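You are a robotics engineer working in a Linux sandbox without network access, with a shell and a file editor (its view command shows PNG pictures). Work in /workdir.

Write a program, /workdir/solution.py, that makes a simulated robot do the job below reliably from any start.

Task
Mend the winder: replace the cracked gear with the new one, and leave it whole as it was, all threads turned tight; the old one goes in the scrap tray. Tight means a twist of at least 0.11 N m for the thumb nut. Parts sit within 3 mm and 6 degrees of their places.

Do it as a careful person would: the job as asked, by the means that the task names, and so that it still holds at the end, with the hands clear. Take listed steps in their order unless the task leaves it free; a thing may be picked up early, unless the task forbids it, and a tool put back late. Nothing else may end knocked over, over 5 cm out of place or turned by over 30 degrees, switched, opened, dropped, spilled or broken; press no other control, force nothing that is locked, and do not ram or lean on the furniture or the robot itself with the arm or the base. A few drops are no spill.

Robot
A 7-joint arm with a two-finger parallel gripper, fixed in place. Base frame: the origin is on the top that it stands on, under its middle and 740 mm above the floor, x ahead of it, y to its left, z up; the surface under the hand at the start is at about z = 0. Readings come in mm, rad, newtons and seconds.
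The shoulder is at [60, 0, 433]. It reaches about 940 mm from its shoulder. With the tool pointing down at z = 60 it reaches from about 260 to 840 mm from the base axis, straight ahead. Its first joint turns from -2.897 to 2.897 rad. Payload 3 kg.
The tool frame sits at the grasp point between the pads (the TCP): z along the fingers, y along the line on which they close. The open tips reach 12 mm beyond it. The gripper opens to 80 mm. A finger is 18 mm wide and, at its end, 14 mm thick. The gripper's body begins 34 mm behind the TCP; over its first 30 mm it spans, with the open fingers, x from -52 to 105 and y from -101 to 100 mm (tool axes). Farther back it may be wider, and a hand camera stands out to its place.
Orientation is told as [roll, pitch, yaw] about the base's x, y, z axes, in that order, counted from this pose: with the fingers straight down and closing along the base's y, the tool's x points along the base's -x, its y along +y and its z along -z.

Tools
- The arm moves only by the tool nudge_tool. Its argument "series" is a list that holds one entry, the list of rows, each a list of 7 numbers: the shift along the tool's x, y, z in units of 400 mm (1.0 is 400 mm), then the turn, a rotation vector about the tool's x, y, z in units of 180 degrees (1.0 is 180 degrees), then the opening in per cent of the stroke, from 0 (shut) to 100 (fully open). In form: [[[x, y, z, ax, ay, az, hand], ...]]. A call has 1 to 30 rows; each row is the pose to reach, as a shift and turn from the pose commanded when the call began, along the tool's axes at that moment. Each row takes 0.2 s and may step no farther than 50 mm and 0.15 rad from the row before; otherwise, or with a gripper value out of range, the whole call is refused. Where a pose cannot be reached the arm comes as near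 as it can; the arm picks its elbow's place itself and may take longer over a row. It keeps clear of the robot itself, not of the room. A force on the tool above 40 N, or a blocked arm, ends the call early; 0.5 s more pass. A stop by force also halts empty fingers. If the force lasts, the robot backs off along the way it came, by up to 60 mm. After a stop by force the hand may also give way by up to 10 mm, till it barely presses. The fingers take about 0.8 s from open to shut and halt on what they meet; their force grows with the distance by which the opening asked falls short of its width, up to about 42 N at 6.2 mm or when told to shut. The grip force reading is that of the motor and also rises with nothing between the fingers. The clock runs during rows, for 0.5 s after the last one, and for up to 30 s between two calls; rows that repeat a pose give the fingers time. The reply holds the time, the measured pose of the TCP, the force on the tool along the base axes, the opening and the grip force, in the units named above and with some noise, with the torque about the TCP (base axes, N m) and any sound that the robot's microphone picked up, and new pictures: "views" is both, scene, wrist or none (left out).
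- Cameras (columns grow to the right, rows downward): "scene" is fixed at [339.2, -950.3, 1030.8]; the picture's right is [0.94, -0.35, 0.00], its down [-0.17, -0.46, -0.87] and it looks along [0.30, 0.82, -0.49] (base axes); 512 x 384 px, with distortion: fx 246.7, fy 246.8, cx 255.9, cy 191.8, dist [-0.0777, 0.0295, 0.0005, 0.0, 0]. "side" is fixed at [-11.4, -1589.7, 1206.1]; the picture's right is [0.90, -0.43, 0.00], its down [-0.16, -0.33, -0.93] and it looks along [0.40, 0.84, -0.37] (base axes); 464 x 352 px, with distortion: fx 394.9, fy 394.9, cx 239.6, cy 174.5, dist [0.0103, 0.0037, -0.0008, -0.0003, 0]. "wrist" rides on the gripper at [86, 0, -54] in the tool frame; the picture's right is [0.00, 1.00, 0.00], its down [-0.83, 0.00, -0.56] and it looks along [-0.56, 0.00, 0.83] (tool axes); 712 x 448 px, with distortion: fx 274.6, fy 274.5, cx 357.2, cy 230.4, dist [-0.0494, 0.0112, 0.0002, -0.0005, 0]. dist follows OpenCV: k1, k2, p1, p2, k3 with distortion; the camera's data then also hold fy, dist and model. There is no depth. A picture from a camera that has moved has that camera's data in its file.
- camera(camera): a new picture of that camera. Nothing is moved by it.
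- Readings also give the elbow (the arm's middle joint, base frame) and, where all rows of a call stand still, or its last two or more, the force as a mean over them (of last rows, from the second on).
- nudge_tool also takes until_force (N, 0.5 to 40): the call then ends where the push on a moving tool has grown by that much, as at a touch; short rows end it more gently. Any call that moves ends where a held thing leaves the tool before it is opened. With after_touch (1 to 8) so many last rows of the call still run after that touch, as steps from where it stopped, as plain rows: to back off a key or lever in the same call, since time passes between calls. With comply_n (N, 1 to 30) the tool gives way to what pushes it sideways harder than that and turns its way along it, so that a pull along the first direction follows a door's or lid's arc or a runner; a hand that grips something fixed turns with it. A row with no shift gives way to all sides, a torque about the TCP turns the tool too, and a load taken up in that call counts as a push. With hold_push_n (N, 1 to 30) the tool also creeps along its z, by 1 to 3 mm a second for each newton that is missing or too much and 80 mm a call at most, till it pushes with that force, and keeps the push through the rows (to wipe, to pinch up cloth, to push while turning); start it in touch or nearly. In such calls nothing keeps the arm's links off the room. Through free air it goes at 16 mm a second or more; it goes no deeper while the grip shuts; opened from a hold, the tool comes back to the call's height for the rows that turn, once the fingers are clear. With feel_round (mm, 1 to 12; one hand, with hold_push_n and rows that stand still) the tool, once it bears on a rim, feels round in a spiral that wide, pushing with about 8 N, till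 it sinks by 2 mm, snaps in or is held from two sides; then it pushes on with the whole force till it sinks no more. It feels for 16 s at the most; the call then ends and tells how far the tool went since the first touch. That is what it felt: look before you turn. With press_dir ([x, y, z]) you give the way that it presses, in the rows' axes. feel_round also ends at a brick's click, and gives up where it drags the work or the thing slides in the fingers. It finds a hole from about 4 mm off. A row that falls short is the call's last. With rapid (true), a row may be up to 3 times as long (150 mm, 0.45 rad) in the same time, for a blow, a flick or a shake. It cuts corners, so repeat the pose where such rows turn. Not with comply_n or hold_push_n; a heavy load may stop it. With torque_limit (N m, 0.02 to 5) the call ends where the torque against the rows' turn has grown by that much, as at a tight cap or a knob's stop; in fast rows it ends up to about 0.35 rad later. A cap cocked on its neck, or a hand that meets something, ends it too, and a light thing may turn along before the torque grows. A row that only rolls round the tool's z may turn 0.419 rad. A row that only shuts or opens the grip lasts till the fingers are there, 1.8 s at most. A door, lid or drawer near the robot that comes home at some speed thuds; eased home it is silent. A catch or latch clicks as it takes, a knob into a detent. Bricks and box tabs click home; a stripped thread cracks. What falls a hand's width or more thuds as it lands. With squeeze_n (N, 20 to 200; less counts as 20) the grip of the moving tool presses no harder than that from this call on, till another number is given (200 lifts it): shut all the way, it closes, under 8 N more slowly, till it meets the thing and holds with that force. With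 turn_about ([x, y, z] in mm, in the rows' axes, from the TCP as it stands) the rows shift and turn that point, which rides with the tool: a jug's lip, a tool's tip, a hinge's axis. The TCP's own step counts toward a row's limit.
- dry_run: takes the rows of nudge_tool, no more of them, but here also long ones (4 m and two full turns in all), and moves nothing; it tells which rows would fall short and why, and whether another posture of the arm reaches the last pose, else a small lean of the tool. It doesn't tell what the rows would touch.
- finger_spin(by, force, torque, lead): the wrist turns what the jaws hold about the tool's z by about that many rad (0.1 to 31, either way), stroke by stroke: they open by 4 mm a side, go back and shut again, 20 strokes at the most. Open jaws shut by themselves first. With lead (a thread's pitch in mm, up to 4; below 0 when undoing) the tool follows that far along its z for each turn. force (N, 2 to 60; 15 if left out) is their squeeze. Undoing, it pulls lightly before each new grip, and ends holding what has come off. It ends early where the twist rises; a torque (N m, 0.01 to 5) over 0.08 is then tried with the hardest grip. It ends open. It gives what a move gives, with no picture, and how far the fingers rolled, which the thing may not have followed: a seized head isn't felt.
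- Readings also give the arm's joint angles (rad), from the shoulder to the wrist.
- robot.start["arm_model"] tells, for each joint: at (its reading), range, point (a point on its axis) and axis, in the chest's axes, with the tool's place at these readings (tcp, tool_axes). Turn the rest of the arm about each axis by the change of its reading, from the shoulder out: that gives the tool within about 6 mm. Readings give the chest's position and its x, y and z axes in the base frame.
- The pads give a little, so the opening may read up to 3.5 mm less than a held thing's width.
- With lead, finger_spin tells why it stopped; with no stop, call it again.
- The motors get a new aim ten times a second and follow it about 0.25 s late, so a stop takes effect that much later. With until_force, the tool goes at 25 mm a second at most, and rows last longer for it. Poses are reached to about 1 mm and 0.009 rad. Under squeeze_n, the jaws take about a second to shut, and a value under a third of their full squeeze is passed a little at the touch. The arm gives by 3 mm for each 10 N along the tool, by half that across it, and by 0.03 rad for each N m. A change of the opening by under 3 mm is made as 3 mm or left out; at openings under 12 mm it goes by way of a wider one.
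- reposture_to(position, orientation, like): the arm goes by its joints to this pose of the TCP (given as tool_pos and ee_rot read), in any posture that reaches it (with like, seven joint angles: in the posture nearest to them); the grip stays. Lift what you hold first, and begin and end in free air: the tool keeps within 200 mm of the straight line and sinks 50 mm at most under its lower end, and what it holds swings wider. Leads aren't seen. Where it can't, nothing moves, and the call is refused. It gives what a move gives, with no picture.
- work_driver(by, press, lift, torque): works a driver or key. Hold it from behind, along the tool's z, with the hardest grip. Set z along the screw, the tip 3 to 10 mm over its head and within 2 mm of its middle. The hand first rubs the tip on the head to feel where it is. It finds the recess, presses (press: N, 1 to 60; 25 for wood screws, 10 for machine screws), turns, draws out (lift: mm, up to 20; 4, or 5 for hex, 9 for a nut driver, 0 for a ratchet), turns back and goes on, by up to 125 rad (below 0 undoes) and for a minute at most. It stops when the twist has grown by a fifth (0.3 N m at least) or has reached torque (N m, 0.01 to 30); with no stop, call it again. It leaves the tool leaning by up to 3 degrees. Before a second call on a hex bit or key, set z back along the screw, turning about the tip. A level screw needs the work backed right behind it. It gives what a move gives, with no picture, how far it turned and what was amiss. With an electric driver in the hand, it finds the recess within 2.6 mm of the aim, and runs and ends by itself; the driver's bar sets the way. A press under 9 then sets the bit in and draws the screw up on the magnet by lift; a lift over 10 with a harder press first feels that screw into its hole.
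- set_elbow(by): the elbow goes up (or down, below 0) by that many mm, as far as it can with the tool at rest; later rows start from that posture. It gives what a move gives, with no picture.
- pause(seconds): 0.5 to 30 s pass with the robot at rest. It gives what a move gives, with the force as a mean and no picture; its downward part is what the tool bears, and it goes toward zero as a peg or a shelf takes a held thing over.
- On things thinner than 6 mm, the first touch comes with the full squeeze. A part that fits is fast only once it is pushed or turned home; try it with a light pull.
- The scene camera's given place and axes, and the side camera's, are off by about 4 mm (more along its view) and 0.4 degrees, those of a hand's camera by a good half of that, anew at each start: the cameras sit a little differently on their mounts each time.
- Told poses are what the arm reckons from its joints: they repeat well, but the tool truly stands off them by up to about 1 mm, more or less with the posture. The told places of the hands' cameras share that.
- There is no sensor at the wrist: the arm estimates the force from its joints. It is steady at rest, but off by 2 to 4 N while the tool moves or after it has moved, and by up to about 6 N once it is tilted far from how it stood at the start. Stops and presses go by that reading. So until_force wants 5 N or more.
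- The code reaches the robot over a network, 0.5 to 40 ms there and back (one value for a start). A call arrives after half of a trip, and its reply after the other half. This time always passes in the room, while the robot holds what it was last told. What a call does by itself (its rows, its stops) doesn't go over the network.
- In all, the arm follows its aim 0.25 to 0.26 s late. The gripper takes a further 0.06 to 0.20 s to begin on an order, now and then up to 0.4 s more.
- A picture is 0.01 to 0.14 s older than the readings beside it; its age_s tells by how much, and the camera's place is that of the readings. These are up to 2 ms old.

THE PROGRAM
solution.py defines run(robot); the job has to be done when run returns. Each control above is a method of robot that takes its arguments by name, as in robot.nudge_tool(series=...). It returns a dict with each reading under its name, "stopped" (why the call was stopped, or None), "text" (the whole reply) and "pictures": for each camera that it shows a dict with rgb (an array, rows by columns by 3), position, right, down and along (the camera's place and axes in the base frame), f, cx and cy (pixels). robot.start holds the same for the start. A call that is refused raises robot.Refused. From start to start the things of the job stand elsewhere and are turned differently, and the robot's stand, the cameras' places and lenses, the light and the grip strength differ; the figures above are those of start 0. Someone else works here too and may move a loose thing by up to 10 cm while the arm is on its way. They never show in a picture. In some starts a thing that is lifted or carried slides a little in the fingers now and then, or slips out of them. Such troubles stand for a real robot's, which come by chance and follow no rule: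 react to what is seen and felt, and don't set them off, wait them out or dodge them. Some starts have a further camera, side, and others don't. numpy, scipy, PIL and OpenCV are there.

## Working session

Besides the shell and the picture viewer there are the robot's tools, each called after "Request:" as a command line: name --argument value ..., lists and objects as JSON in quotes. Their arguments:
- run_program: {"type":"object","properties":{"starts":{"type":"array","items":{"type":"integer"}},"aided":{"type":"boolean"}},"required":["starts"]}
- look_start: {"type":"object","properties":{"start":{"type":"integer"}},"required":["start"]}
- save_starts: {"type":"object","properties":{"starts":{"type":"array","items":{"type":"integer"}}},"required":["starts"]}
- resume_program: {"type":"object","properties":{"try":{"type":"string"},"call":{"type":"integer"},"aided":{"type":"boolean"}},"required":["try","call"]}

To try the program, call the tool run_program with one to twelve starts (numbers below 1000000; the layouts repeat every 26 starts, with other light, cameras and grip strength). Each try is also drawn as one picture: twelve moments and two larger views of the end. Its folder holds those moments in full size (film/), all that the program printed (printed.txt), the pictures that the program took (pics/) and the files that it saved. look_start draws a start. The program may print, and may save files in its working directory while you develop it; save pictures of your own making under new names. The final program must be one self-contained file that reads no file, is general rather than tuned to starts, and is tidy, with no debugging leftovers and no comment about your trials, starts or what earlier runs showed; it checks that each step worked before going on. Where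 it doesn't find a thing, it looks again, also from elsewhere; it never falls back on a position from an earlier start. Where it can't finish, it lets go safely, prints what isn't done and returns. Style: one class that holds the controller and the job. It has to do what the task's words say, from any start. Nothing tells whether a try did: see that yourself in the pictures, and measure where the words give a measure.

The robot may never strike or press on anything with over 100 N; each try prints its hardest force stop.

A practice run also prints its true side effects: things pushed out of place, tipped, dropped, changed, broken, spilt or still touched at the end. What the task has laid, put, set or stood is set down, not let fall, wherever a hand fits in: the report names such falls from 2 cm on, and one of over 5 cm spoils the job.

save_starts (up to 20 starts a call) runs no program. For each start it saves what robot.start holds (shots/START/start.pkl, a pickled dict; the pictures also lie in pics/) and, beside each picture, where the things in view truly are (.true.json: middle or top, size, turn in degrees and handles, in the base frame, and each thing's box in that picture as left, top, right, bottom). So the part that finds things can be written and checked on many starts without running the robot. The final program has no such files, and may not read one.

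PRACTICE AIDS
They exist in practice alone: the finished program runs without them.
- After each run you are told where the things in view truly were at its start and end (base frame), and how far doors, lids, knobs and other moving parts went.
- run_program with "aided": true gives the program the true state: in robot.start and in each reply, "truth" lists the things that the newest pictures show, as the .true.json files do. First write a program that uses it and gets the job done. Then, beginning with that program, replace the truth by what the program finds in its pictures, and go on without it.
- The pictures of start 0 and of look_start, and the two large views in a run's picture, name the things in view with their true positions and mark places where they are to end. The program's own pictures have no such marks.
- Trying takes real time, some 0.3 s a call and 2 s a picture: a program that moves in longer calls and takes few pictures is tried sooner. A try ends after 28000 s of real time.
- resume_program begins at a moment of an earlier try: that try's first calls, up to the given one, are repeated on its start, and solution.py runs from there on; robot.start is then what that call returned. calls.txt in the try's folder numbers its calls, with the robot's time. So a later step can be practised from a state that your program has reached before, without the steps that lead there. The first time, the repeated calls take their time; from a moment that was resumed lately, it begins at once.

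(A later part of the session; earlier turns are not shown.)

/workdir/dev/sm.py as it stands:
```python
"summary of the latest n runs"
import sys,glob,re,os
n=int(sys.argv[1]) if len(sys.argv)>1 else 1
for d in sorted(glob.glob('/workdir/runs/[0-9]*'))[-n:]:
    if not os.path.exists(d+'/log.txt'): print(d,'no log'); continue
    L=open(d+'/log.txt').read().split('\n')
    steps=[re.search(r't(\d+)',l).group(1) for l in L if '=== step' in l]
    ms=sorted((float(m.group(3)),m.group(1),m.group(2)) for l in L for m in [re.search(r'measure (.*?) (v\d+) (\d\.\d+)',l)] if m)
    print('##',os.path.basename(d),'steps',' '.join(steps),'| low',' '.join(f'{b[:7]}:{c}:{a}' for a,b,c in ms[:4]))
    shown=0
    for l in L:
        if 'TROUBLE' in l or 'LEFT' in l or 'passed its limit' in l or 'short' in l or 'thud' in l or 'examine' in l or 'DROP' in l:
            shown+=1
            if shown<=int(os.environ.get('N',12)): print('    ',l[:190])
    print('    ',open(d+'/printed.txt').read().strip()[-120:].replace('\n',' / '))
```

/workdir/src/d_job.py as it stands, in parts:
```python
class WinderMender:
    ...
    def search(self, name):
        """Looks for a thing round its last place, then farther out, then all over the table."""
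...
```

```bash
cd /workdir; python dev/sm.py 4 | cut -c1-220
```

```text
## 033_start1 steps 26 41 188 230 260 295 475 677 | low new gea:v250:0.08 cracked:v168:0.68 new gea:v320:0.7 new gea:v318:0.71
     [235 t340] DROP new gear (619.3,-211.9,97.9 y0.1 t0.3) d 60 []
     [235 t340] TROUBLE dropped
     [245 t352]   examine new gear v245 True best 0.93 [ 619.27 -211.86   97.93] 130 (632.9,-253.4,11.3 y0.9 t9.9) true [632.0, -257.0, 32.0] y91.0 t10 cpu 5.9
     [260 t374]   examine new gear v260 True best 0.86 [ 632.93 -253.43   11.26] 130 (670.6,-327.8,0.0 y23.1 t0.0) true [670.0, -328.0, 22.0] y95.0 t0 cpu 6.7
     [275 t396] DROP new gear (634.4,-253.6,87.4 y1.9 t0.4) d 105 []
     [275 t396] TROUBLE dropped
     [285 t406]   examine new gear v285 True best 0.89 [ 634.42 -253.61   87.44] 130 (642.4,-282.1,0.0 y-177.4 t0.0) true [642.0, -282.0, 22.0] y92.0 t0 cpu 6.3
     [300 t430] DROP new gear (620.4,-175.8,97.0 y-179.4 t0.0) d 23 []
     [300 t430] TROUBLE dropped
     [310 t440]   examine new gear v310 True best 0.91 [ 620.39 -175.83   97.05] 130 (633.2,-230.0,14.5 y123.3 t12.9) true [633.0, -235.0, 35.0] y96.0 t13 cpu 5.4
     [347 t492] DROP bobbin (497.5,-254.7,39.8 y-14.0 t0.5) d 105 []
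     [347 t492] TROUBLE dropped
     [357 t503]   examine bobbin v357 True best 0.98 [ 497.47 -254.7    39.77] 130 (462.8,-287.8,0.0 y126.8 t0.0) true [463.0, -288.0, 56.0] y-10.0 t0 cpu 4.4
     [372 t525] DROP bobbin (529.0,-196.9,92.1 y29.7 t0.2) d 40 []
     [372 t525] TROUBLE dropped
     [383 t537]   examine bobbin v383 True best 0.98 [ 529.02 -196.92   92.09] 130 (514.7,-225.1,13.3 y131.6 t35.7) true [518.0, -258.0, 59.0] y-78.0 t35 cpu 5.3
     [418 t585] DROP bobbin (525.0,-209.5,81.4 y28.2 t0.1) d 51 []
     [418 t585] TROUBLE dropped
     [429 t596]   examine bobbin v429 True best 0.89 [ 524.99 -209.46   81.4 ] 130 (442.8,-309.6,49.9 y-120.0 t109.0) true [487.0, -339.0, 32.0] y99.0 t109 cpu 5.1
        [435] nudge_tool {}  tool_pos: [570.1, -398.8, 117.8] | force: [-2.5, -0.2, -0.7] | out of reach, approached as far as the arm can: row 7 (row 7: the arm is stretched; short by 4.0 mm and 0.0 rad)
        [436] nudge_tool {}  tool_pos: [568.0, -398.8, 115.6] | force: [-1.4, -1.2, -1.3] | out of reach, approached as far as the arm can: row 1 (row 1: the arm is stretched; short by 8.0 mm and 0.017 rad)
        [444] nudge_tool {}  tool_pos: [564.3, -400.7, 118.5] | force: [-1.3, -0.4, -1.0] | out of reach, approached as far as the arm can: row 7 (row 7: the arm is stretched; short by 5.0 mm and 0.017 rad)
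        [445] nudge_tool {}  tool_pos: [566.6, -400.9, 114.3] | force: [-1.6, -0.9, 0.0] | out of reach, approached as far as the arm can: row 1 (row 1: the arm is stretched; short by 6.0 mm and 0.0 rad)
     [504 t692] DROP crank (659.6,-91.9,55.3 y0.2 t0.5) d 92 []
     [504 t692] TROUBLE dropped
     [514 t703]   examine crank v514 True best 0.79 [659.57 -91.85  55.32] 130 (695.5,-82.9,18.6 y14.4 t92.2) true [720.0, -100.0, 14.0] y14.0 t92 cpu 3.4
     [1028 t997] LEFT ['fit the crank', 'screw the nut on', 'check the winder']
      / Trouble: the fingers did not get round the crank. / Trouble: the fingers did not get round the crank. / Trouble: the fingers did not get round the crank. / Trouble: the fingers did not get round the crank. / Trou
## 033_start11 steps 36 52 207 238 268 302 442 | low crank:v150:0.68 tray:v188:0.76 crank:v133:0.8 new gea:v252:0.82
     [209 t325] DROP new gear (311.4,88.5,97.8 y44.0 t0.4) d 21 []
     [209 t325] TROUBLE dropped
     [219 t336]   examine new gear v219 True best 0.93 [311.35  88.52  97.77] 130 (344.7,44.8,15.2 y52.2 t12.3) true [348.0, 42.0, 35.0] y-46.0 t13 cpu 6.9
     [234 t359] DROP new gear (331.3,67.0,93.1 y43.8 t8.4) d 59 []
     [234 t359] TROUBLE dropped
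     [244 t370]   examine new gear v244 True best 0.94 [331.25  67.01  93.07] 130 (357.1,32.0,13.0 y-64.4 t10.1) true [360.0, 30.0, 33.0] y-46.0 t10 cpu 5.2
     [259 t391] DROP new gear (343.0,54.2,92.4 y-46.0 t7.4) d 69 []
     [259 t391] TROUBLE dropped
     [270 t404]   examine new gear v270 True best 0.95 [342.98  54.16  92.37] 130 (362.9,25.1,11.9 y133.2 t9.4) true [366.0, 23.0, 32.0] y-47.0 t9 cpu 6.4
     [307 t460] DROP bobbin (357.7,158.6,97.7 y-135.5 t0.1) d 11 []
     [307 t460] TROUBLE dropped
     [317 t472]   examine bobbin v317 False best 0.38 [357.71 158.59  97.73] 130 (357.7,158.6,97.7 y-135.5 t0.1) true [453.0, -11.0, 32.0] y-67.0 t109 cpu 4.4
     [326 t485]   examine bobbin v326 True best 0.88 [357.71 158.59  97.73] 260 (461.0,40.2,49.2 y-102.8 t109.0) true [453.0, -11.0, 32.0] y-67.0 t109 cpu 4.9
        [343] nudge_tool {'until_force': 8} STOP tool_pos: [397.5, -72.4, 55.8] | force: [-0.1, -2.2, -0.8] | stopped in row 7: the force on the tool passed its limit at 40 N (the readings are from after the stop); 
        [379] nudge_tool {'until_force': 8} STOP tool_pos: [438.3, -48.9, 34.7] | force: [-0.4, -1.9, -0.5] | stopped in row 20: the force on the tool passed its limit at 40 N (the readings are from after the stop);
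        [469] nudge_tool {'until_force': 8} STOP tool_pos: [429.3, -55.5, 41.4] | force: [-1.3, -2.3, 0.1] | stopped in row 16: the force on the tool passed its limit at 40 N (the readings are from after the stop); 
        [487] nudge_tool {'until_force': 8} STOP tool_pos: [429.5, -55.5, 39.9] | force: [-1.4, -2.5, 1.8] | stopped in row 17: the force on the tool passed its limit at 40 N (the readings are from after the stop); 
     [614 t849] LEFT ['fit the bobbin', 'fit the crank', 'screw the nut on', 'check the winder']
     le: the fingers did not get round the bobbin. / Trouble: the fingers did not get round the bobbin. / Trouble: the fingers did not get round the bobbin. / Trouble: the fingers did not get round the bobbin. / Trouble:
## 033_start20 steps 26 41 190 217 245 279 437 | low cracked:v146:0.5 tray:v174:0.71 crank:v136:0.74 new gea:v230:0.74
     [212 t323] DROP new gear (234.3,488.0,97.3 y-5.7 t0.3) d 37 []
     [212 t323] TROUBLE dropped
     [222 t335]   examine new gear v222 True best 0.89 [234.27 488.01  97.25] 130 (282.3,525.1,16.9 y146.5 t5.5) true [286.0, 525.0, 38.0] y-6.0 t5 cpu 6.0
     [238 t358] DROP new gear (246.7,498.4,97.4 y176.6 t3.1) d 55 []
     [238 t358] TROUBLE dropped
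     [248 t367]   examine new gear v248 True best 0.90 [246.74 498.37  97.42] 130 (280.6,525.6,17.0 y68.3 t5.7) true [284.0, 526.0, 38.0] y-4.0 t6 cpu 6.0
     [263 t389] DROP new gear (221.6,476.0,96.1 y89.7 t0.9) d 20 []
     [263 t389] TROUBLE dropped
     [273 t401]   examine new gear v273 True best 0.89 [221.62 475.99  96.07] 130 (263.2,507.5,18.2 y162.6 t15.9) true [271.0, 508.0, 39.0] y-27.0 t16 cpu 5.7
        [311] nudge_tool {}  tool_pos: [254.3, 362.3, 178.3] | force: [3.3, 0.1, -1.6] | mean force: [3.28, 0.22, -1.63] | heard: thud, thud
     [311 t454] DROP bobbin (253.2,362.8,83.2 y83.0 t0.2) d 61 ['heard: thud, thud']
     [311 t454] TROUBLE dropped
     [321 t464]   examine bobbin v321 False best 0.23 [253.21 362.79  83.19] 130 (253.2,362.8,83.2 y83.0 t0.2) true [756.0, 269.0, -708.0] y-147.0 t109 cpu 3.9
     [330 t477]   examine bobbin v330 False best 0.20 [253.21 362.79  83.19] 260 (253.2,362.8,83.2 y83.0 t0.2) true [756.0, 269.0, -708.0] y-147.0 t109 cpu 4.3
     [333 t484]   seek bobbin v333 0.21 (216.8,303.7,-0.0 y-0.0 t0.0) true [756.0, 269.0, -708.0] y-147.0 t109
     [336 t489]   seek bobbin v336 0.20 (199.8,548.6,-0.0 y0.0 t0.0) true [756.0, 269.0, -708.0] y-147.0 t109
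     [339 t494]   seek bobbin v339 0.00 None true [756.0, 269.0, -708.0] y-147.0 t109
     [342 t498]   seek bobbin v342 0.26 (204.4,271.3,0.1 y-0.0 t0.0) true [756.0, 269.0, -708.0] y-147.0 t109
     [347 t505]   seek bobbin v347 0.18 (228.9,293.7,0.1 y0.0 t0.0) true [756.0, 269.0, -708.0] y-147.0 t109
     [351 t511]   seek bobbin v351 0.00 None true [756.0, 269.0, -708.0] y-147.0 t109
     [355 t517]   seek bobbin v355 0.00 None true [756.0, 269.0, -708.0] y-147.0 t109
     [358 t522]   seek bobbin v358 0.00 None true [756.0, 269.0, -708.0] y-147.0 t109
     [361 t526]   seek bobbin v361 0.00 None true [756.0, 269.0, -708.0] y-147.0 t109
     [371 t540]   examine bobbin v371 False best 0.26 [253.21 362.79  83.19] 130 (253.2,362.8,83.2 y83.0 t0.2) true [756.0, 269.0, -708.0] y-147.0 t109 cpu 5.0
     [380 t556]   examine bobbin v380 False best 0.00 [253.21 362.79  83.19] 260 (253.2,362.8,83.2 y83.0 t0.2) true [756.0, 269.0, -708.0] y-147.0 t109 cpu 4.7
     [384 t564]   seek bobbin v384 0.17 (216.1,303.1,-0.0 y-0.0 t0.1) true [756.0, 269.0, -708.0] y-147.0 t109
     [387 t568]   seek bobbin v387 0.17 (200.0,548.1,-0.0 y0.0 t0.0) true [756.0, 269.0, -708.0] y-147.0 t109
     [390 t573]   seek bobbin v390 0.00 None true [756.0, 269.0, -708.0] y-147.0 t109
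     [393 t578]   seek bobbin v393 0.16 (227.0,300.6,0.0 y0.0 t0.0) true [756.0, 269.0, -708.0] y-147.0 t109
     [397 t584]   seek bobbin v397 0.20 (227.8,294.9,0.1 y0.0 t0.0) true [756.0, 269.0, -708.0] y-147.0 t109
     [402 t590]   seek bobbin v402 0.00 None true [756.0, 269.0, -708.0] y-147.0 t109
     [406 t596]   seek bobbin v406 0.00 None true [756.0, 269.0, -708.0] y-147.0 t109
     [409 t600]   seek bobbin v409 0.00 None true [756.0, 269.0, -708.0] y-147.0 t109
     [412 t605]   seek bobbin v412 0.00 None true [756.0, 269.0, -708.0] y-147.0 t109
     [423 t619]   examine bobbin v423 False best 0.20 [253.21 362.79  83.19] 130 (253.2,362.8,83.2 y83.0 t0.2) true [756.0, 269.0, -708.0] y-147.0 t109 cpu 5.0
     [432 t634]   examine bobbin v432 False best 0.07 [253.21 362.79  83.19] 260 (253.2,362.8,83.2 y83.0 t0.2) true [756.0, 269.0, -708.0] y-147.0 t109 cpu 4.5
     [436 t643]   seek bobbin v436 0.20 (216.3,303.5,-0.0 y-0.0 t0.0) true [756.0, 269.0, -708.0] y-147.0 t109
     [439 t647]   seek bobbin v439 0.16 (200.6,549.0,-0.1 y0.0 t0.0) true [756.0, 269.0, -708.0] y-147.0 t109
     [442 t652]   seek bobbin v442 0.00 None true [756.0, 269.0, -708.0] y-147.0 t109
     [445 t656]   seek bobbin v445 0.20 (216.3,301.7,0.1 y0.0 t0.0) true [756.0, 269.0, -708.0] y-147.0 t109
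     [448 t662]   seek bobbin v448 0.27 (219.0,294.5,0.1 y0.0 t0.0) true [756.0, 269.0, -708.0] y-147.0 t109
     [452 t667]   seek bobbin v452 0.00 None true [756.0, 269.0, -708.0] y-147.0 t109
     [456 t672]   seek bobbin v456 0.00 None true [756.0, 269.0, -708.0] y-147.0 t109
     [459 t677]   seek bobbin v459 0.00 None true [756.0, 269.0, -708.0] y-147.0 t109
     [462 t682]   seek bobbin v462 0.00 None true [756.0, 269.0, -708.0] y-147.0 t109
     [474 t697]   examine bobbin v474 False best 0.27 [253.21 362.79  83.19] 130 (253.2,362.8,83.2 y83.0 t0.2) true [756.0, 269.0, -708.0] y-147.0 t109 cpu 4.7
     [483 t710]   examine bobbin v483 False best 0.21 [253.21 362.79  83.19] 260 (253.2,362.8,83.2 y83.0 t0.2) true [756.0, 269.0, -708.0] y-147.0 t109 cpu 4.5
     [486 t717]   seek bobbin v486 0.20 (216.2,302.9,-0.0 y-0.0 t0.1) true [756.0, 269.0, -708.0] y-147.0 t109
     [489 t721]   seek bobbin v489 0.16 (200.8,549.4,-0.1 y-0.0 t0.0) true [756.0, 269.0, -708.0] y-147.0 t109
     [492 t726]   seek bobbin v492 0.00 None true [756.0, 269.0, -708.0] y-147.0 t109
     [495 t730]   seek bobbin v495 0.17 (216.4,301.7,0.0 y0.0 t0.0) true [756.0, 269.0, -708.0] y-147.0 t109
     [499 t735]   seek bobbin v499 0.29 (218.5,294.5,0.1 y0.0 t0.0) true [756.0, 269.0, -708.0] y-147.0 t109
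     [505 t742]   seek bobbin v505 0.00 None true [756.0, 269.0, -708.0] y-147.0 t109
     [508 t746]   seek bobbin v508 0.00 None true [756.0, 269.0, -708.0] y-147.0 t109
     [511 t751]   seek bobbin v511 0.00 None true [756.0, 269.0, -708.0] y-147.0 t109
     [514 t756]   seek bobbin v514 0.00 None true [756.0, 269.0, -708.0] y-147.0 t109
     [526 t770]   examine bobbin v526 False best 0.29 [253.21 362.79  83.19] 130 (253.2,362.8,83.2 y83.0 t0.2) true [756.0, 269.0, -708.0] y-147.0 t109 cpu 5.2
     [535 t786]   examine bobbin v535 False best 0.08 [253.21 362.79  83.19] 260 (253.2,362.8,83.2 y83.0 t0.2) true [756.0, 269.0, -708.0] y-147.0 t109 cpu 4.1
     [538 t793]   seek bobbin v538 0.18 (215.9,303.4,-0.0 y-0.0 t0.1) true [756.0, 269.0, -708.0] y-147.0 t109
     [542 t798]   seek bobbin v542 0.14 (200.5,548.9,-0.1 y-0.0 t0.0) true [756.0, 269.0, -708.0] y-147.0 t109
     [545 t803]   seek bobbin v545 0.00 None true [756.0, 269.0, -708.0] y-147.0 t109
     [548 t807]   seek bobbin v548 0.18 (226.5,301.2,0.0 y0.0 t0.0) true [756.0, 269.0, -708.0] y-147.0 t109
     [552 t812]   seek bobbin v552 0.18 (231.1,294.2,0.1 y0.0 t0.0) true [756.0, 269.0, -708.0] y-147.0 t109
     [557 t818]   seek bobbin v557 0.00 None true [756.0, 269.0, -708.0] y-147.0 t109
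     [561 t824]   seek bobbin v561 0.00 None true [756.0, 269.0, -708.0] y-147.0 t109
     [564 t829]   seek bobbin v564 0.00 None true [756.0, 269.0, -708.0] y-147.0 t109
     [567 t834]   seek bobbin v567 0.00 None true [756.0, 269.0, -708.0] y-147.0 t109
     [578 t848]   examine bobbin v578 False best 0.18 [253.21 362.79  83.19] 130 (253.2,362.8,83.2 y83.0 t0.2) true [756.0, 269.0, -708.0] y-147.0 t109 cpu 5.2
     [587 t864]   examine bobbin v587 False best 0.10 [253.21 362.79  83.19] 260 (253.2,362.8,83.2 y83.0 t0.2) true [756.0, 269.0, -708.0] y-147.0 t109 cpu 4.5
     [590 t872]   seek bobbin v590 0.18 (215.8,303.1,-0.0 y-0.0 t0.1) true [756.0, 269.0, -708.0] y-147.0 t109
     [593 t876]   seek bobbin v593 0.16 (199.9,548.9,-0.0 y0.0 t0.0) true [756.0, 269.0, -708.0] y-147.0 t109
     [596 t881]   seek bobbin v596 0.00 None true [756.0, 269.0, -708.0] y-147.0 t109
     [599 t886]   seek bobbin v599 0.16 (228.9,301.3,0.0 y0.0 t0.0) true [756.0, 269.0, -708.0] y-147.0 t109
     [602 t890]   seek bobbin v602 0.20 (228.7,293.3,0.1 y0.0 t0.0) true [756.0, 269.0, -708.0] y-147.0 t109
     [606 t895]   seek bobbin v606 0.00 None true [756.0, 269.0, -708.0] y-147.0 t109
     [610 t900]   seek bobbin v610 0.00 None true [756.0, 269.0, -708.0] y-147.0 t109
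     [613 t905]   seek bobbin v613 0.00 None true [756.0, 269.0, -708.0] y-147.0 t109
     [616 t910]   seek bobbin v616 0.00 None true [756.0, 269.0, -708.0] y-147.0 t109
     [627 t923]   examine bobbin v627 False best 0.22 [253.21 362.79  83.19] 130 (253.2,362.8,83.2 y83.0 t0.2) true [756.0, 269.0, -708.0] y-147.0 t109 cpu 5.0
     [636 t937]   examine bobbin v636 False best 0.30 [253.21 362.79  83.19] 260 (253.2,362.8,83.2 y83.0 t0.2) true [756.0, 269.0, -708.0] y-147.0 t109 cpu 4.6
     [639 t944]   seek bobbin v639 0.19 (176.3,304.5,-0.0 y0.0 t0.0) true [756.0, 269.0, -708.0] y-147.0 t109
     [643 t949]   seek bobbin v643 0.19 (200.8,549.6,-0.1 y-0.0 t0.0) true [756.0, 269.0, -708.0] y-147.0 t109
     [646 t954]   seek bobbin v646 0.00 None true [756.0, 269.0, -708.0] y-147.0 t109
     [649 t958]   seek bobbin v649 0.19 (215.8,301.7,0.1 y0.0 t0.0) true [756.0, 269.0, -708.0] y-147.0 t109
     [653 t963]   seek bobbin v653 0.19 (227.9,294.4,0.1 y-0.0 t0.0) true [756.0, 269.0, -708.0] y-147.0 t109
     [658 t969]   seek bobbin v658 0.00 None true [756.0, 269.0, -708.0] y-147.0 t109
     [661 t973]   seek bobbin v661 0.00 None true [756.0, 269.0, -708.0] y-147.0 t109
     [664 t978]   seek bobbin v664 0.00 None true [756.0, 269.0, -708.0] y-147.0 t109
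     [667 t984]   seek bobbin v667 0.00 None true [756.0, 269.0, -708.0] y-147.0 t109
     [677 t997]   examine bobbin v677 False best 0.19 [253.21 362.79  83.19] 130 (253.2,362.8,83.2 y83.0 t0.2) true [756.0, 269.0, -708.0] y-147.0 t109 cpu 4.9
     [686 t1012]   examine bobbin v686 False best 0.15 [253.21 362.79  83.19] 260 (253.2,362.8,83.2 y83.0 t0.2) true [756.0, 269.0, -708.0] y-147.0 t109 cpu 4.4
     [689 t1020]   seek bobbin v689 0.21 (216.2,303.6,-0.0 y-0.0 t0.1) true [756.0, 269.0, -708.0] y-147.0 t109
     [693 t1026]   seek bobbin v693 0.16 (200.6,549.3,-0.1 y-0.0 t0.0) true [756.0, 269.0, -708.0] y-147.0 t109
     [696 t1032]   seek bobbin v696 0.00 None true [756.0, 269.0, -708.0] y-147.0 t109
     [699 t1036]   seek bobbin v699 0.23 (205.1,270.2,0.1 y-0.0 t0.1) true [756.0, 269.0, -708.0] y-147.0 t109
     [703 t1041]   seek bobbin v703 0.19 (229.7,294.2,0.1 y0.0 t0.0) true [756.0, 269.0, -708.0] y-147.0 t109
     [708 t1047]   seek bobbin v708 0.00 None true [756.0, 269.0, -708.0] y-147.0 t109
     [712 t1052]   seek bobbin v712 0.00 None true [756.0, 269.0, -708.0] y-147.0 t109
     [715 t1057]   seek bobbin v715 0.00 None true [756.0, 269.0, -708.0] y-147.0 t109
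     [718 t1062]   seek bobbin v718 0.00 None true [756.0, 269.0, -708.0] y-147.0 t109
     [718 t1062] LEFT ['fit the bobbin', 'fit the crank', 'screw the nut on', 'check the winder']
     d. / Trouble: dropped. / Trouble: the bobbin was not found. / Trouble: the bobbin was not found. / Trouble: the bobbin was not found. / Trouble: the bobbin was not found. / Trouble: the bobbin was not found. / Troub
## 033_start3 steps 27 42 192 222 253 292 438 | low cracked:v152:0.53 crank:v141:0.76 tray:v181:0.78 new gea:v221:0.81
     [203 t317] DROP new gear (478.9,250.2,96.7 y45.0 t0.2) d 17 []
     [203 t317] TROUBLE dropped
     [213 t329]   examine new gear v213 True best 0.95 [478.88 250.19  96.71] 130 (531.8,199.3,14.0 y-46.8 t12.2) true [535.0, 196.0, 35.0] y-128.0 t12 cpu 7.0
     [228 t352] DROP new gear (490.2,239.9,96.5 y-42.8 t2.9) d 32 []
     [228 t352] TROUBLE dropped
     [238 t365]   examine new gear v238 True best 0.95 [490.23 239.91  96.53] 130 (529.9,199.5,14.3 y152.0 t12.5) true [533.0, 197.0, 35.0] y-128.0 t12 cpu 5.5
     [253 t387] DROP new gear (530.2,198.8,45.7 y142.8 t12.3) d 90 []
     [253 t387] TROUBLE dropped
     [264 t399]   examine new gear v264 True best 0.95 [530.24 198.82  45.73] 130 (534.9,195.4,13.3 y44.5 t11.6) true [538.0, 193.0, 34.0] y-127.0 t11 cpu 6.4
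        [301] nudge_tool {}  tool_pos: [420.4, 142.7, 191.7] | force: [-1.1, -1.1, -0.2] | mean force: [-1.08, -1.04, -0.29] | heard: thud
     [301 t455] DROP bobbin (421.1,142.0,97.2 y40.3 t0.2) d 67 ['heard: thud']
     [301 t455] TROUBLE dropped
     [311 t466]   examine bobbin v311 False best 0.10 [421.11 142.    97.23] 130 (421.1,142.0,97.2 y40.3 t0.2) true [479.0, -853.0, -708.0] y174.0 t109 cpu 3.9
     [320 t479]   examine bobbin v320 False best 0.26 [421.11 142.    97.23] 260 (421.1,142.0,97.2 y40.3 t0.2) true [479.0, -853.0, -708.0] y174.0 t109 cpu 4.3
     [323 t486]   seek bobbin v323 0.20 (389.6,205.2,0.1 y0.0 t0.0) true [479.0, -853.0, -708.0] y174.0 t109
     [327 t491]   seek bobbin v327 0.23 (338.3,99.9,0.1 y0.0 t0.0) true [479.0, -853.0, -708.0] y174.0 t109
     [333 t498]   seek bobbin v333 0.00 None true [479.0, -853.0, -708.0] y174.0 t109
     [337 t504]   seek bobbin v337 0.00 None true [479.0, -853.0, -708.0] y174.0 t109
     [340 t509]   seek bobbin v340 0.00 None true [479.0, -853.0, -708.0] y174.0 t109
     [343 t514]   seek bobbin v343 0.00 None true [479.0, -853.0, -708.0] y174.0 t109
     [346 t519]   seek bobbin v346 0.20 (532.4,316.2,-0.1 y-0.0 t0.0) true [479.0, -853.0, -708.0] y174.0 t109
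     [350 t525]   seek bobbin v350 0.00 None true [479.0, -853.0, -708.0] y174.0 t109
     [353 t529]   seek bobbin v353 0.17 (343.8,161.1,-0.0 y0.0 t0.0) true [479.0, -853.0, -708.0] y174.0 t109
     [364 t543]   examine bobbin v364 False best 0.23 [421.11 142.    97.23] 130 (421.1,142.0,97.2 y40.3 t0.2) true [479.0, -853.0, -708.0] y174.0 t109 cpu 4.9
     [373 t557]   examine bobbin v373 False best 0.24 [421.11 142.    97.23] 260 (421.1,142.0,97.2 y40.3 t0.2) true [479.0, -853.0, -708.0] y174.0 t109 cpu 4.6
     [376 t564]   seek bobbin v376 0.18 (368.9,132.7,-0.0 y-0.0 t0.0) true [479.0, -853.0, -708.0] y174.0 t109
     [380 t569]   seek bobbin v380 0.23 (338.4,100.4,0.1 y0.0 t0.0) true [479.0, -853.0, -708.0] y174.0 t109
     [384 t575]   seek bobbin v384 0.00 None true [479.0, -853.0, -708.0] y174.0 t109
     [387 t579]   seek bobbin v387 0.00 None true [479.0, -853.0, -708.0] y174.0 t109
     [390 t584]   seek bobbin v390 0.00 None true [479.0, -853.0, -708.0] y174.0 t109
     [393 t589]   seek bobbin v393 0.00 None true [479.0, -853.0, -708.0] y174.0 t109
     [397 t595]   seek bobbin v397 0.20 (530.4,313.7,-0.1 y0.0 t0.0) true [479.0, -853.0, -708.0] y174.0 t109
     [401 t601]   seek bobbin v401 0.00 None true [479.0, -853.0, -708.0] y174.0 t109
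     [404 t605]   seek bobbin v404 0.19 (343.0,161.1,0.0 y0.0 t0.0) true [479.0, -853.0, -708.0] y174.0 t109
     [415 t620]   examine bobbin v415 False best 0.23 [421.11 142.    97.23] 130 (421.1,142.0,97.2 y40.3 t0.2) true [479.0, -853.0, -708.0] y174.0 t109 cpu 5.0
     [424 t636]   examine bobbin v424 False best 0.22 [421.11 142.    97.23] 260 (421.1,142.0,97.2 y40.3 t0.2) true [479.0, -853.0, -708.0] y174.0 t109 cpu 4.6
     [427 t643]   seek bobbin v427 0.19 (388.4,204.6,0.1 y0.0 t0.0) true [479.0, -853.0, -708.0] y174.0 t109
     [430 t647]   seek bobbin v430 0.20 (343.6,161.2,0.0 y0.0 t0.0) true [479.0, -853.0, -708.0] y174.0 t109
     [433 t651]   seek bobbin v433 0.00 None true [479.0, -853.0, -708.0] y174.0 t109
     [436 t656]   seek bobbin v436 0.19 (532.7,316.5,-0.0 y-0.0 t0.0) true [479.0, -853.0, -708.0] y174.0 t109
     [439 t661]   seek bobbin v439 0.00 None true [479.0, -853.0, -708.0] y174.0 t109
     [442 t666]   seek bobbin v442 0.23 (338.9,100.0,0.1 y0.0 t0.1) true [479.0, -853.0, -708.0] y174.0 t109
     [447 t672]   seek bobbin v447 0.00 None true [479.0, -853.0, -708.0] y174.0 t109
     [450 t676]   seek bobbin v450 0.00 None true [479.0, -853.0, -708.0] y174.0 t109
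     [453 t681]   seek bobbin v453 0.00 None true [479.0, -853.0, -708.0] y174.0 t109
     [463 t694]   examine bobbin v463 False best 0.23 [421.11 142.    97.23] 130 (421.1,142.0,97.2 y40.3 t0.2) true [479.0, -853.0, -708.0] y174.0 t109 cpu 4.9
     [472 t708]   examine bobbin v472 False best 0.25 [421.11 142.    97.23] 260 (421.1,142.0,97.2 y40.3 t0.2) true [479.0, -853.0, -708.0] y174.0 t109 cpu 4.5
     [475 t715]   seek bobbin v475 0.20 (389.9,205.3,0.1 y0.0 t0.0) true [479.0, -853.0, -708.0] y174.0 t109
     [481 t723]   seek bobbin v481 0.21 (343.2,161.2,0.0 y0.0 t0.0) true [479.0, -853.0, -708.0] y174.0 t109
     [484 t727]   seek bobbin v484 0.00 None true [479.0, -853.0, -708.0] y174.0 t109
     [487 t733]   seek bobbin v487 0.19 (532.2,316.2,-0.1 y-0.0 t0.0) true [479.0, -853.0, -708.0] y174.0 t109
     [490 t738]   seek bobbin v490 0.00 None true [479.0, -853.0, -708.0] y174.0 t109
     [493 t743]   seek bobbin v493 0.22 (338.8,100.5,0.1 y0.0 t0.0) true [479.0, -853.0, -708.0] y174.0 t109
     [498 t749]   seek bobbin v498 0.00 None true [479.0, -853.0, -708.0] y174.0 t109
     [502 t754]   seek bobbin v502 0.00 None true [479.0, -853.0, -708.0] y174.0 t109
     [505 t759]   seek bobbin v505 0.00 None true [479.0, -853.0, -708.0] y174.0 t109
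     [515 t772]   examine bobbin v515 False best 0.22 [421.11 142.    97.23] 130 (421.1,142.0,97.2 y40.3 t0.2) true [479.0, -853.0, -708.0] y174.0 t109 cpu 5.0
     [524 t786]   examine bobbin v524 False best 0.22 [421.11 142.    97.23] 260 (421.1,142.0,97.2 y40.3 t0.2) true [479.0, -853.0, -708.0] y174.0 t109 cpu 4.5
     [527 t793]   seek bobbin v527 0.20 (389.8,205.4,0.1 y0.0 t0.0) true [479.0, -853.0, -708.0] y174.0 t109
     [531 t798]   seek bobbin v531 0.22 (338.7,99.8,0.1 y0.0 t0.1) true [479.0, -853.0, -708.0] y174.0 t109
     [535 t803]   seek bobbin v535 0.00 None true [479.0, -853.0, -708.0] y174.0 t109
     [538 t807]   seek bobbin v538 0.00 None true [479.0, -853.0, -708.0] y174.0 t109
     [541 t812]   seek bobbin v541 0.00 None true [479.0, -853.0, -708.0] y174.0 t109
     [544 t817]   seek bobbin v544 0.00 None true [479.0, -853.0, -708.0] y174.0 t109
     [547 t822]   seek bobbin v547 0.20 (532.5,315.9,-0.1 y-0.0 t0.0) true [479.0, -853.0, -708.0] y174.0 t109
     [550 t827]   seek bobbin v550 0.00 None true [479.0, -853.0, -708.0] y174.0 t109
     [553 t831]   seek bobbin v553 0.19 (343.6,161.1,-0.0 y0.0 t0.0) true [479.0, -853.0, -708.0] y174.0 t109
     [564 t844]   examine bobbin v564 False best 0.22 [421.11 142.    97.23] 130 (421.1,142.0,97.2 y40.3 t0.2) true [479.0, -853.0, -708.0] y174.0 t109 cpu 4.8
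     [573 t858]   examine bobbin v573 False best 0.18 [421.11 142.    97.23] 260 (421.1,142.0,97.2 y40.3 t0.2) true [479.0, -853.0, -708.0] y174.0 t109 cpu 4.9
     [576 t866]   seek bobbin v576 0.19 (368.6,132.7,-0.0 y-0.0 t0.0) true [479.0, -853.0, -708.0] y174.0 t109
     [579 t870]   seek bobbin v579 0.23 (338.6,99.7,0.1 y-0.0 t0.1) true [479.0, -853.0, -708.0] y174.0 t109
     [583 t876]   seek bobbin v583 0.00 None true [479.0, -853.0, -708.0] y174.0 t109
     [586 t880]   seek bobbin v586 0.00 None true [479.0, -853.0, -708.0] y174.0 t109
     [589 t885]   seek bobbin v589 0.00 None true [479.0, -853.0, -708.0] y174.0 t109
     [592 t890]   seek bobbin v592 0.00 None true [479.0, -853.0, -708.0] y174.0 t109
     [596 t896]   seek bobbin v596 0.18 (532.5,315.7,-0.1 y-0.0 t0.0) true [479.0, -853.0, -708.0] y174.0 t109
     [600 t902]   seek bobbin v600 0.00 None true [479.0, -853.0, -708.0] y174.0 t109
     [603 t908]   seek bobbin v603 0.19 (343.5,160.8,0.0 y0.0 t0.0) true [479.0, -853.0, -708.0] y174.0 t109
     [614 t924]   examine bobbin v614 False best 0.23 [421.11 142.    97.23] 130 (421.1,142.0,97.2 y40.3 t0.2) true [479.0, -853.0, -708.0] y174.0 t109 cpu 5.0
     [623 t939]   examine bobbin v623 False best 0.23 [421.11 142.    97.23] 260 (421.1,142.0,97.2 y40.3 t0.2) true [479.0, -853.0, -708.0] y174.0 t109 cpu 4.2
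     [626 t946]   seek bobbin v626 0.20 (388.8,204.5,0.1 y0.0 t0.0) true [479.0, -853.0, -708.0] y174.0 t109
     [629 t950]   seek bobbin v629 0.19 (343.5,161.0,0.0 y0.0 t0.0) true [479.0, -853.0, -708.0] y174.0 t109
     [632 t954]   seek bobbin v632 0.00 None true [479.0, -853.0, -708.0] y174.0 t109
     [635 t959]   seek bobbin v635 0.19 (532.3,315.8,-0.0 y0.0 t0.0) true [479.0, -853.0, -708.0] y174.0 t109
     [638 t964]   seek bobbin v638 0.00 None true [479.0, -853.0, -708.0] y174.0 t109
     [641 t969]   seek bobbin v641 0.22 (338.4,100.1,0.1 y0.0 t0.1) true [479.0, -853.0, -708.0] y174.0 t109
     [646 t975]   seek bobbin v646 0.00 None true [479.0, -853.0, -708.0] y174.0 t109
     [649 t979]   seek bobbin v649 0.00 None true [479.0, -853.0, -708.0] y174.0 t109
     [652 t984]   seek bobbin v652 0.00 None true [479.0, -853.0, -708.0] y174.0 t109
     [662 t997]   examine bobbin v662 False best 0.22 [421.11 142.    97.23] 130 (421.1,142.0,97.2 y40.3 t0.2) true [479.0, -853.0, -708.0] y174.0 t109 cpu 5.0
     [671 t1011]   examine bobbin v671 False best 0.18 [421.11 142.    97.23] 260 (421.1,142.0,97.2 y40.3 t0.2) true [479.0, -853.0, -708.0] y174.0 t109 cpu 4.5
     [674 t1018]   seek bobbin v674 0.20 (368.7,132.9,-0.0 y-0.0 t0.0) true [479.0, -853.0, -708.0] y174.0 t109
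     [678 t1023]   seek bobbin v678 0.21 (338.2,100.0,0.1 y-0.0 t0.0) true [479.0, -853.0, -708.0] y174.0 t109
     [682 t1028]   seek bobbin v682 0.00 None true [479.0, -853.0, -708.0] y174.0 t109
     [685 t1032]   seek bobbin v685 0.00 None true [479.0, -853.0, -708.0] y174.0 t109
     [688 t1037]   seek bobbin v688 0.00 None true [479.0, -853.0, -708.0] y174.0 t109
     [691 t1042]   seek bobbin v691 0.00 None true [479.0, -853.0, -708.0] y174.0 t109
     [694 t1047]   seek bobbin v694 0.20 (532.3,316.3,-0.1 y-0.0 t0.0) true [479.0, -853.0, -708.0] y174.0 t109
     [698 t1053]   seek bobbin v698 0.00 None true [479.0, -853.0, -708.0] y174.0 t109
     [701 t1057]   seek bobbin v701 0.21 (343.4,160.6,0.0 y0.0 t0.0) true [479.0, -853.0, -708.0] y174.0 t109
     [701 t1057] LEFT ['fit the bobbin', 'fit the crank', 'screw the nut on', 'check the winder']
     d. / Trouble: dropped. / Trouble: the bobbin was not found. / Trouble: the bobbin was not found. / Trouble: the bobbin was not found. / Trouble: the bobbin was not found. / Trouble: the bobbin was not found. / Troub
```

```bash
cd /workdir && python - <<'E'
s=open('dev/sm.py').read()
s=s.replace("    for l in L:\n","    shown=0\n    for l in L:\n").replace(": print('    ',l[:210])",":\n            shown+=1\n            if shown<=int(os.environ.get('N',12)): print('    ',l[:190])").replace(" or ('seek' in l and float(re.search(r' t(\\d+)\\]',l).group(1))>60)","").replace("[-300:]","[-120:]")
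open('dev/sm.py','w').write(s)
E
sed -n '/examine crank v514/,$p' runs/033_start1/log.txt | grep -v travel | head -8 | cut -c1-220; echo; sed -n '/examine bobbin v326/,$p' runs/033_start11/log.txt | head -16 | cut -c1-220; echo;  sed -n '/examine new gear v245/,/examine new gear v260/p' runs/033_start1/log.txt | cut -c1-200
```

```text
[514 t703]   examine crank v514 True best 0.79 [659.57 -91.85  55.32] 130 (695.5,-82.9,18.6 y14.4 t92.2) true [720.0, -100.0, 14.0] y14.0 t92 cpu 3.4
[522 t703]   grasp crank [694.33  -0.15  16.85   0.59   0.17   1.99] hold (43.3,7.3,33.9 y105.0 t57.3)
[527 t714]   measure crank v527 0.92 (695.2,-82.7,17.9 y14.8 t91.8) moved [-0.28  0.18 -0.77] true [720.0, -100.0, 14.0] y14.0 t92
   [529] nudge_tool {'until_force': 8} STOP tool_pos: [747.9, -117.3, 36.2] | force: [0.0, -1.2, 0.7] | stopped in row 7: the force on the tool changed by as much as was asked; the commanded pose now lies on the row's li
[538 t718]   grasp crank [694.16  -0.15  16.54   0.58   0.16   2.  ] hold (43.3,7.3,33.9 y105.0 t57.3)
[543 t723]   measure crank v543 0.89 (695.3,-83.0,18.2 y14.6 t91.6) moved [ 0.07 -0.29  0.34] true [720.0, -100.0, 14.0] y14.0 t92
   [545] nudge_tool {'until_force': 8} STOP tool_pos: [747.9, -118.1, 36.0] | force: [-1.4, -0.4, -0.1] | stopped in row 8: the force on the tool changed by as much as was asked; the commanded pose now lies on the row's 
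[555 t728]   grasp crank [694.21  -0.15  16.99   0.58   0.16   2.  ] hold (43.3,7.3,33.9 y105.0 t57.3)

[326 t485]   examine bobbin v326 True best 0.88 [357.71 158.59  97.73] 260 (461.0,40.2,49.2 y-102.8 t109.0) true [453.0, -11.0, 32.0] y-67.0 t109 cpu 4.9
[327 t485]   grasp bobbin [387.71  -0.11  23.14   0.64  -0.84   1.56] hold (3.3,3.3,89.6 y45.0 t68.8)
[331 t499]   travel [314.57  -0.31  78.94   0.79  -0.7    1.75] q [ 0.87 -1.42 -2.29  2.84  0.47 -0.19 -3.57]
[332 t500]   measure bobbin v332 0.91 (462.3,43.0,51.2 y-102.6 t109.6) moved [1.26 2.77 1.93] true [453.0, -11.0, 32.0] y-67.0 t109
   [334] nudge_tool {'until_force': 8} STOP tool_pos: [400.5, -69.8, 54.9] | force: [-0.5, -2.5, -0.5] | stopped in row 8: the force on the tool changed by as much as was asked; the commanded pose now lies on the row's l
[336 t504]   grasp bobbin [389.66  -0.11  24.15   0.65  -0.85   1.56] hold (3.3,3.3,89.6 y45.0 t68.8)
[340 t508]   travel [316.22  -0.3   79.32   0.81  -0.7    1.75] q [ 0.89 -1.41 -2.36  2.85  0.19 -0.17 -3.34]
[341 t508]   measure bobbin v341 0.91 (462.2,43.2,51.1 y-103.7 t109.6) moved [-0.05  0.19 -0.09] true [453.0, -11.0, 32.0] y-67.0 t109
   [343] nudge_tool {'until_force': 8} STOP tool_pos: [397.5, -72.4, 55.8] | force: [-0.1, -2.2, -0.8] | stopped in row 7: the force on the tool passed its limit at 40 N (the readings are from after the stop); the comman
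[345 t513]   grasp bobbin [390.64  -0.11  24.73   0.68  -0.59   1.55] hold (4.0,2.3,89.6 y30.0 t68.8)
[349 t517]   travel [338.99  -0.31  96.09   0.79  -0.44   1.76] q [ 1.2  -1.11 -2.1   2.74  0.95 -0.04 -3.51]
[350 t518]   measure bobbin v350 0.95 (462.3,43.1,50.5 y-107.8 t109.6) moved [ 0.02 -0.04 -0.62] true [453.0, -11.0, 32.0] y-67.0 t109
   [352] nudge_tool {'until_force': 8} STOP tool_pos: [437.1, -50.4, 34.7] | force: [-1.9, -2.8, 1.2] | stopped in row 20: the force on the tool changed by as much as was asked; the commanded pose now lies on the row's l
[354 t525]   grasp bobbin [390.03  -0.11  24.06   0.68  -0.61   1.55] hold (4.0,2.3,89.6 y30.0 t68.8)
[358 t529]   travel [335.89  -0.31  94.23   0.78  -0.47   1.75] q [ 1.15 -1.16 -2.13  2.77  0.79 -0.09 -3.42]
[359 t530]   measure bobbin v359 0.94 (462.4,43.2,50.7 y-108.3 t109.6) moved [0.1  0.02 0.21] true [453.0, -11.0, 32.0] y-67.0 t109

[245 t352]   examine new gear v245 True best 0.93 [ 619.27 -211.86   97.93] 130 (632.9,-253.4,11.3 y0.9 t9.9) true [632.0, -257.0, 32.0] y91.0 t10 cpu 5.9
[246 t352]   grasp new gear [628.32  -0.42  36.87   0.16   0.07   0.18] hold (0.0,0.0,26.0 y-15.0 t0.0)
[249 t361]   travel [632.98  -0.44  99.86   0.16   0.07   0.19] q [-0.45  0.81 -0.01  1.76  0.27  0.67 -0.43]
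[250 t362]   measure new gear v250 0.08 (631.2,-254.5,12.7 y0.1 t10.5) moved [-1.73 -1.06  1.4 ] true [670.0, -328.0, 22.0] y95.0 t0
[253 t366]   travel [654.41  -0.57 224.     0.     0.18   0.  ] q [-0.41  0.68 -0.2   1.61  0.14  1.05 -0.09]
[256 t369]   travel [654.41  -0.26 224.     0.     0.18   0.  ] q [-0.19  0.66 -0.09  1.62  0.07  1.04 -0.04]
[259 t373]   travel [646.48  -0.42 224.     0.     0.19   0.  ] q [-0.29  0.65 -0.14  1.65  0.1   1.04 -0.06]
[260 t374]   examine new gear v260 True best 0.86 [ 632.93 -253.43   11.26] 130 (670.6,-327.8,0.0 y23.1 t0.0) true [670.0, -328.0, 22.0] y95.0 t0 cpu 6.7
```

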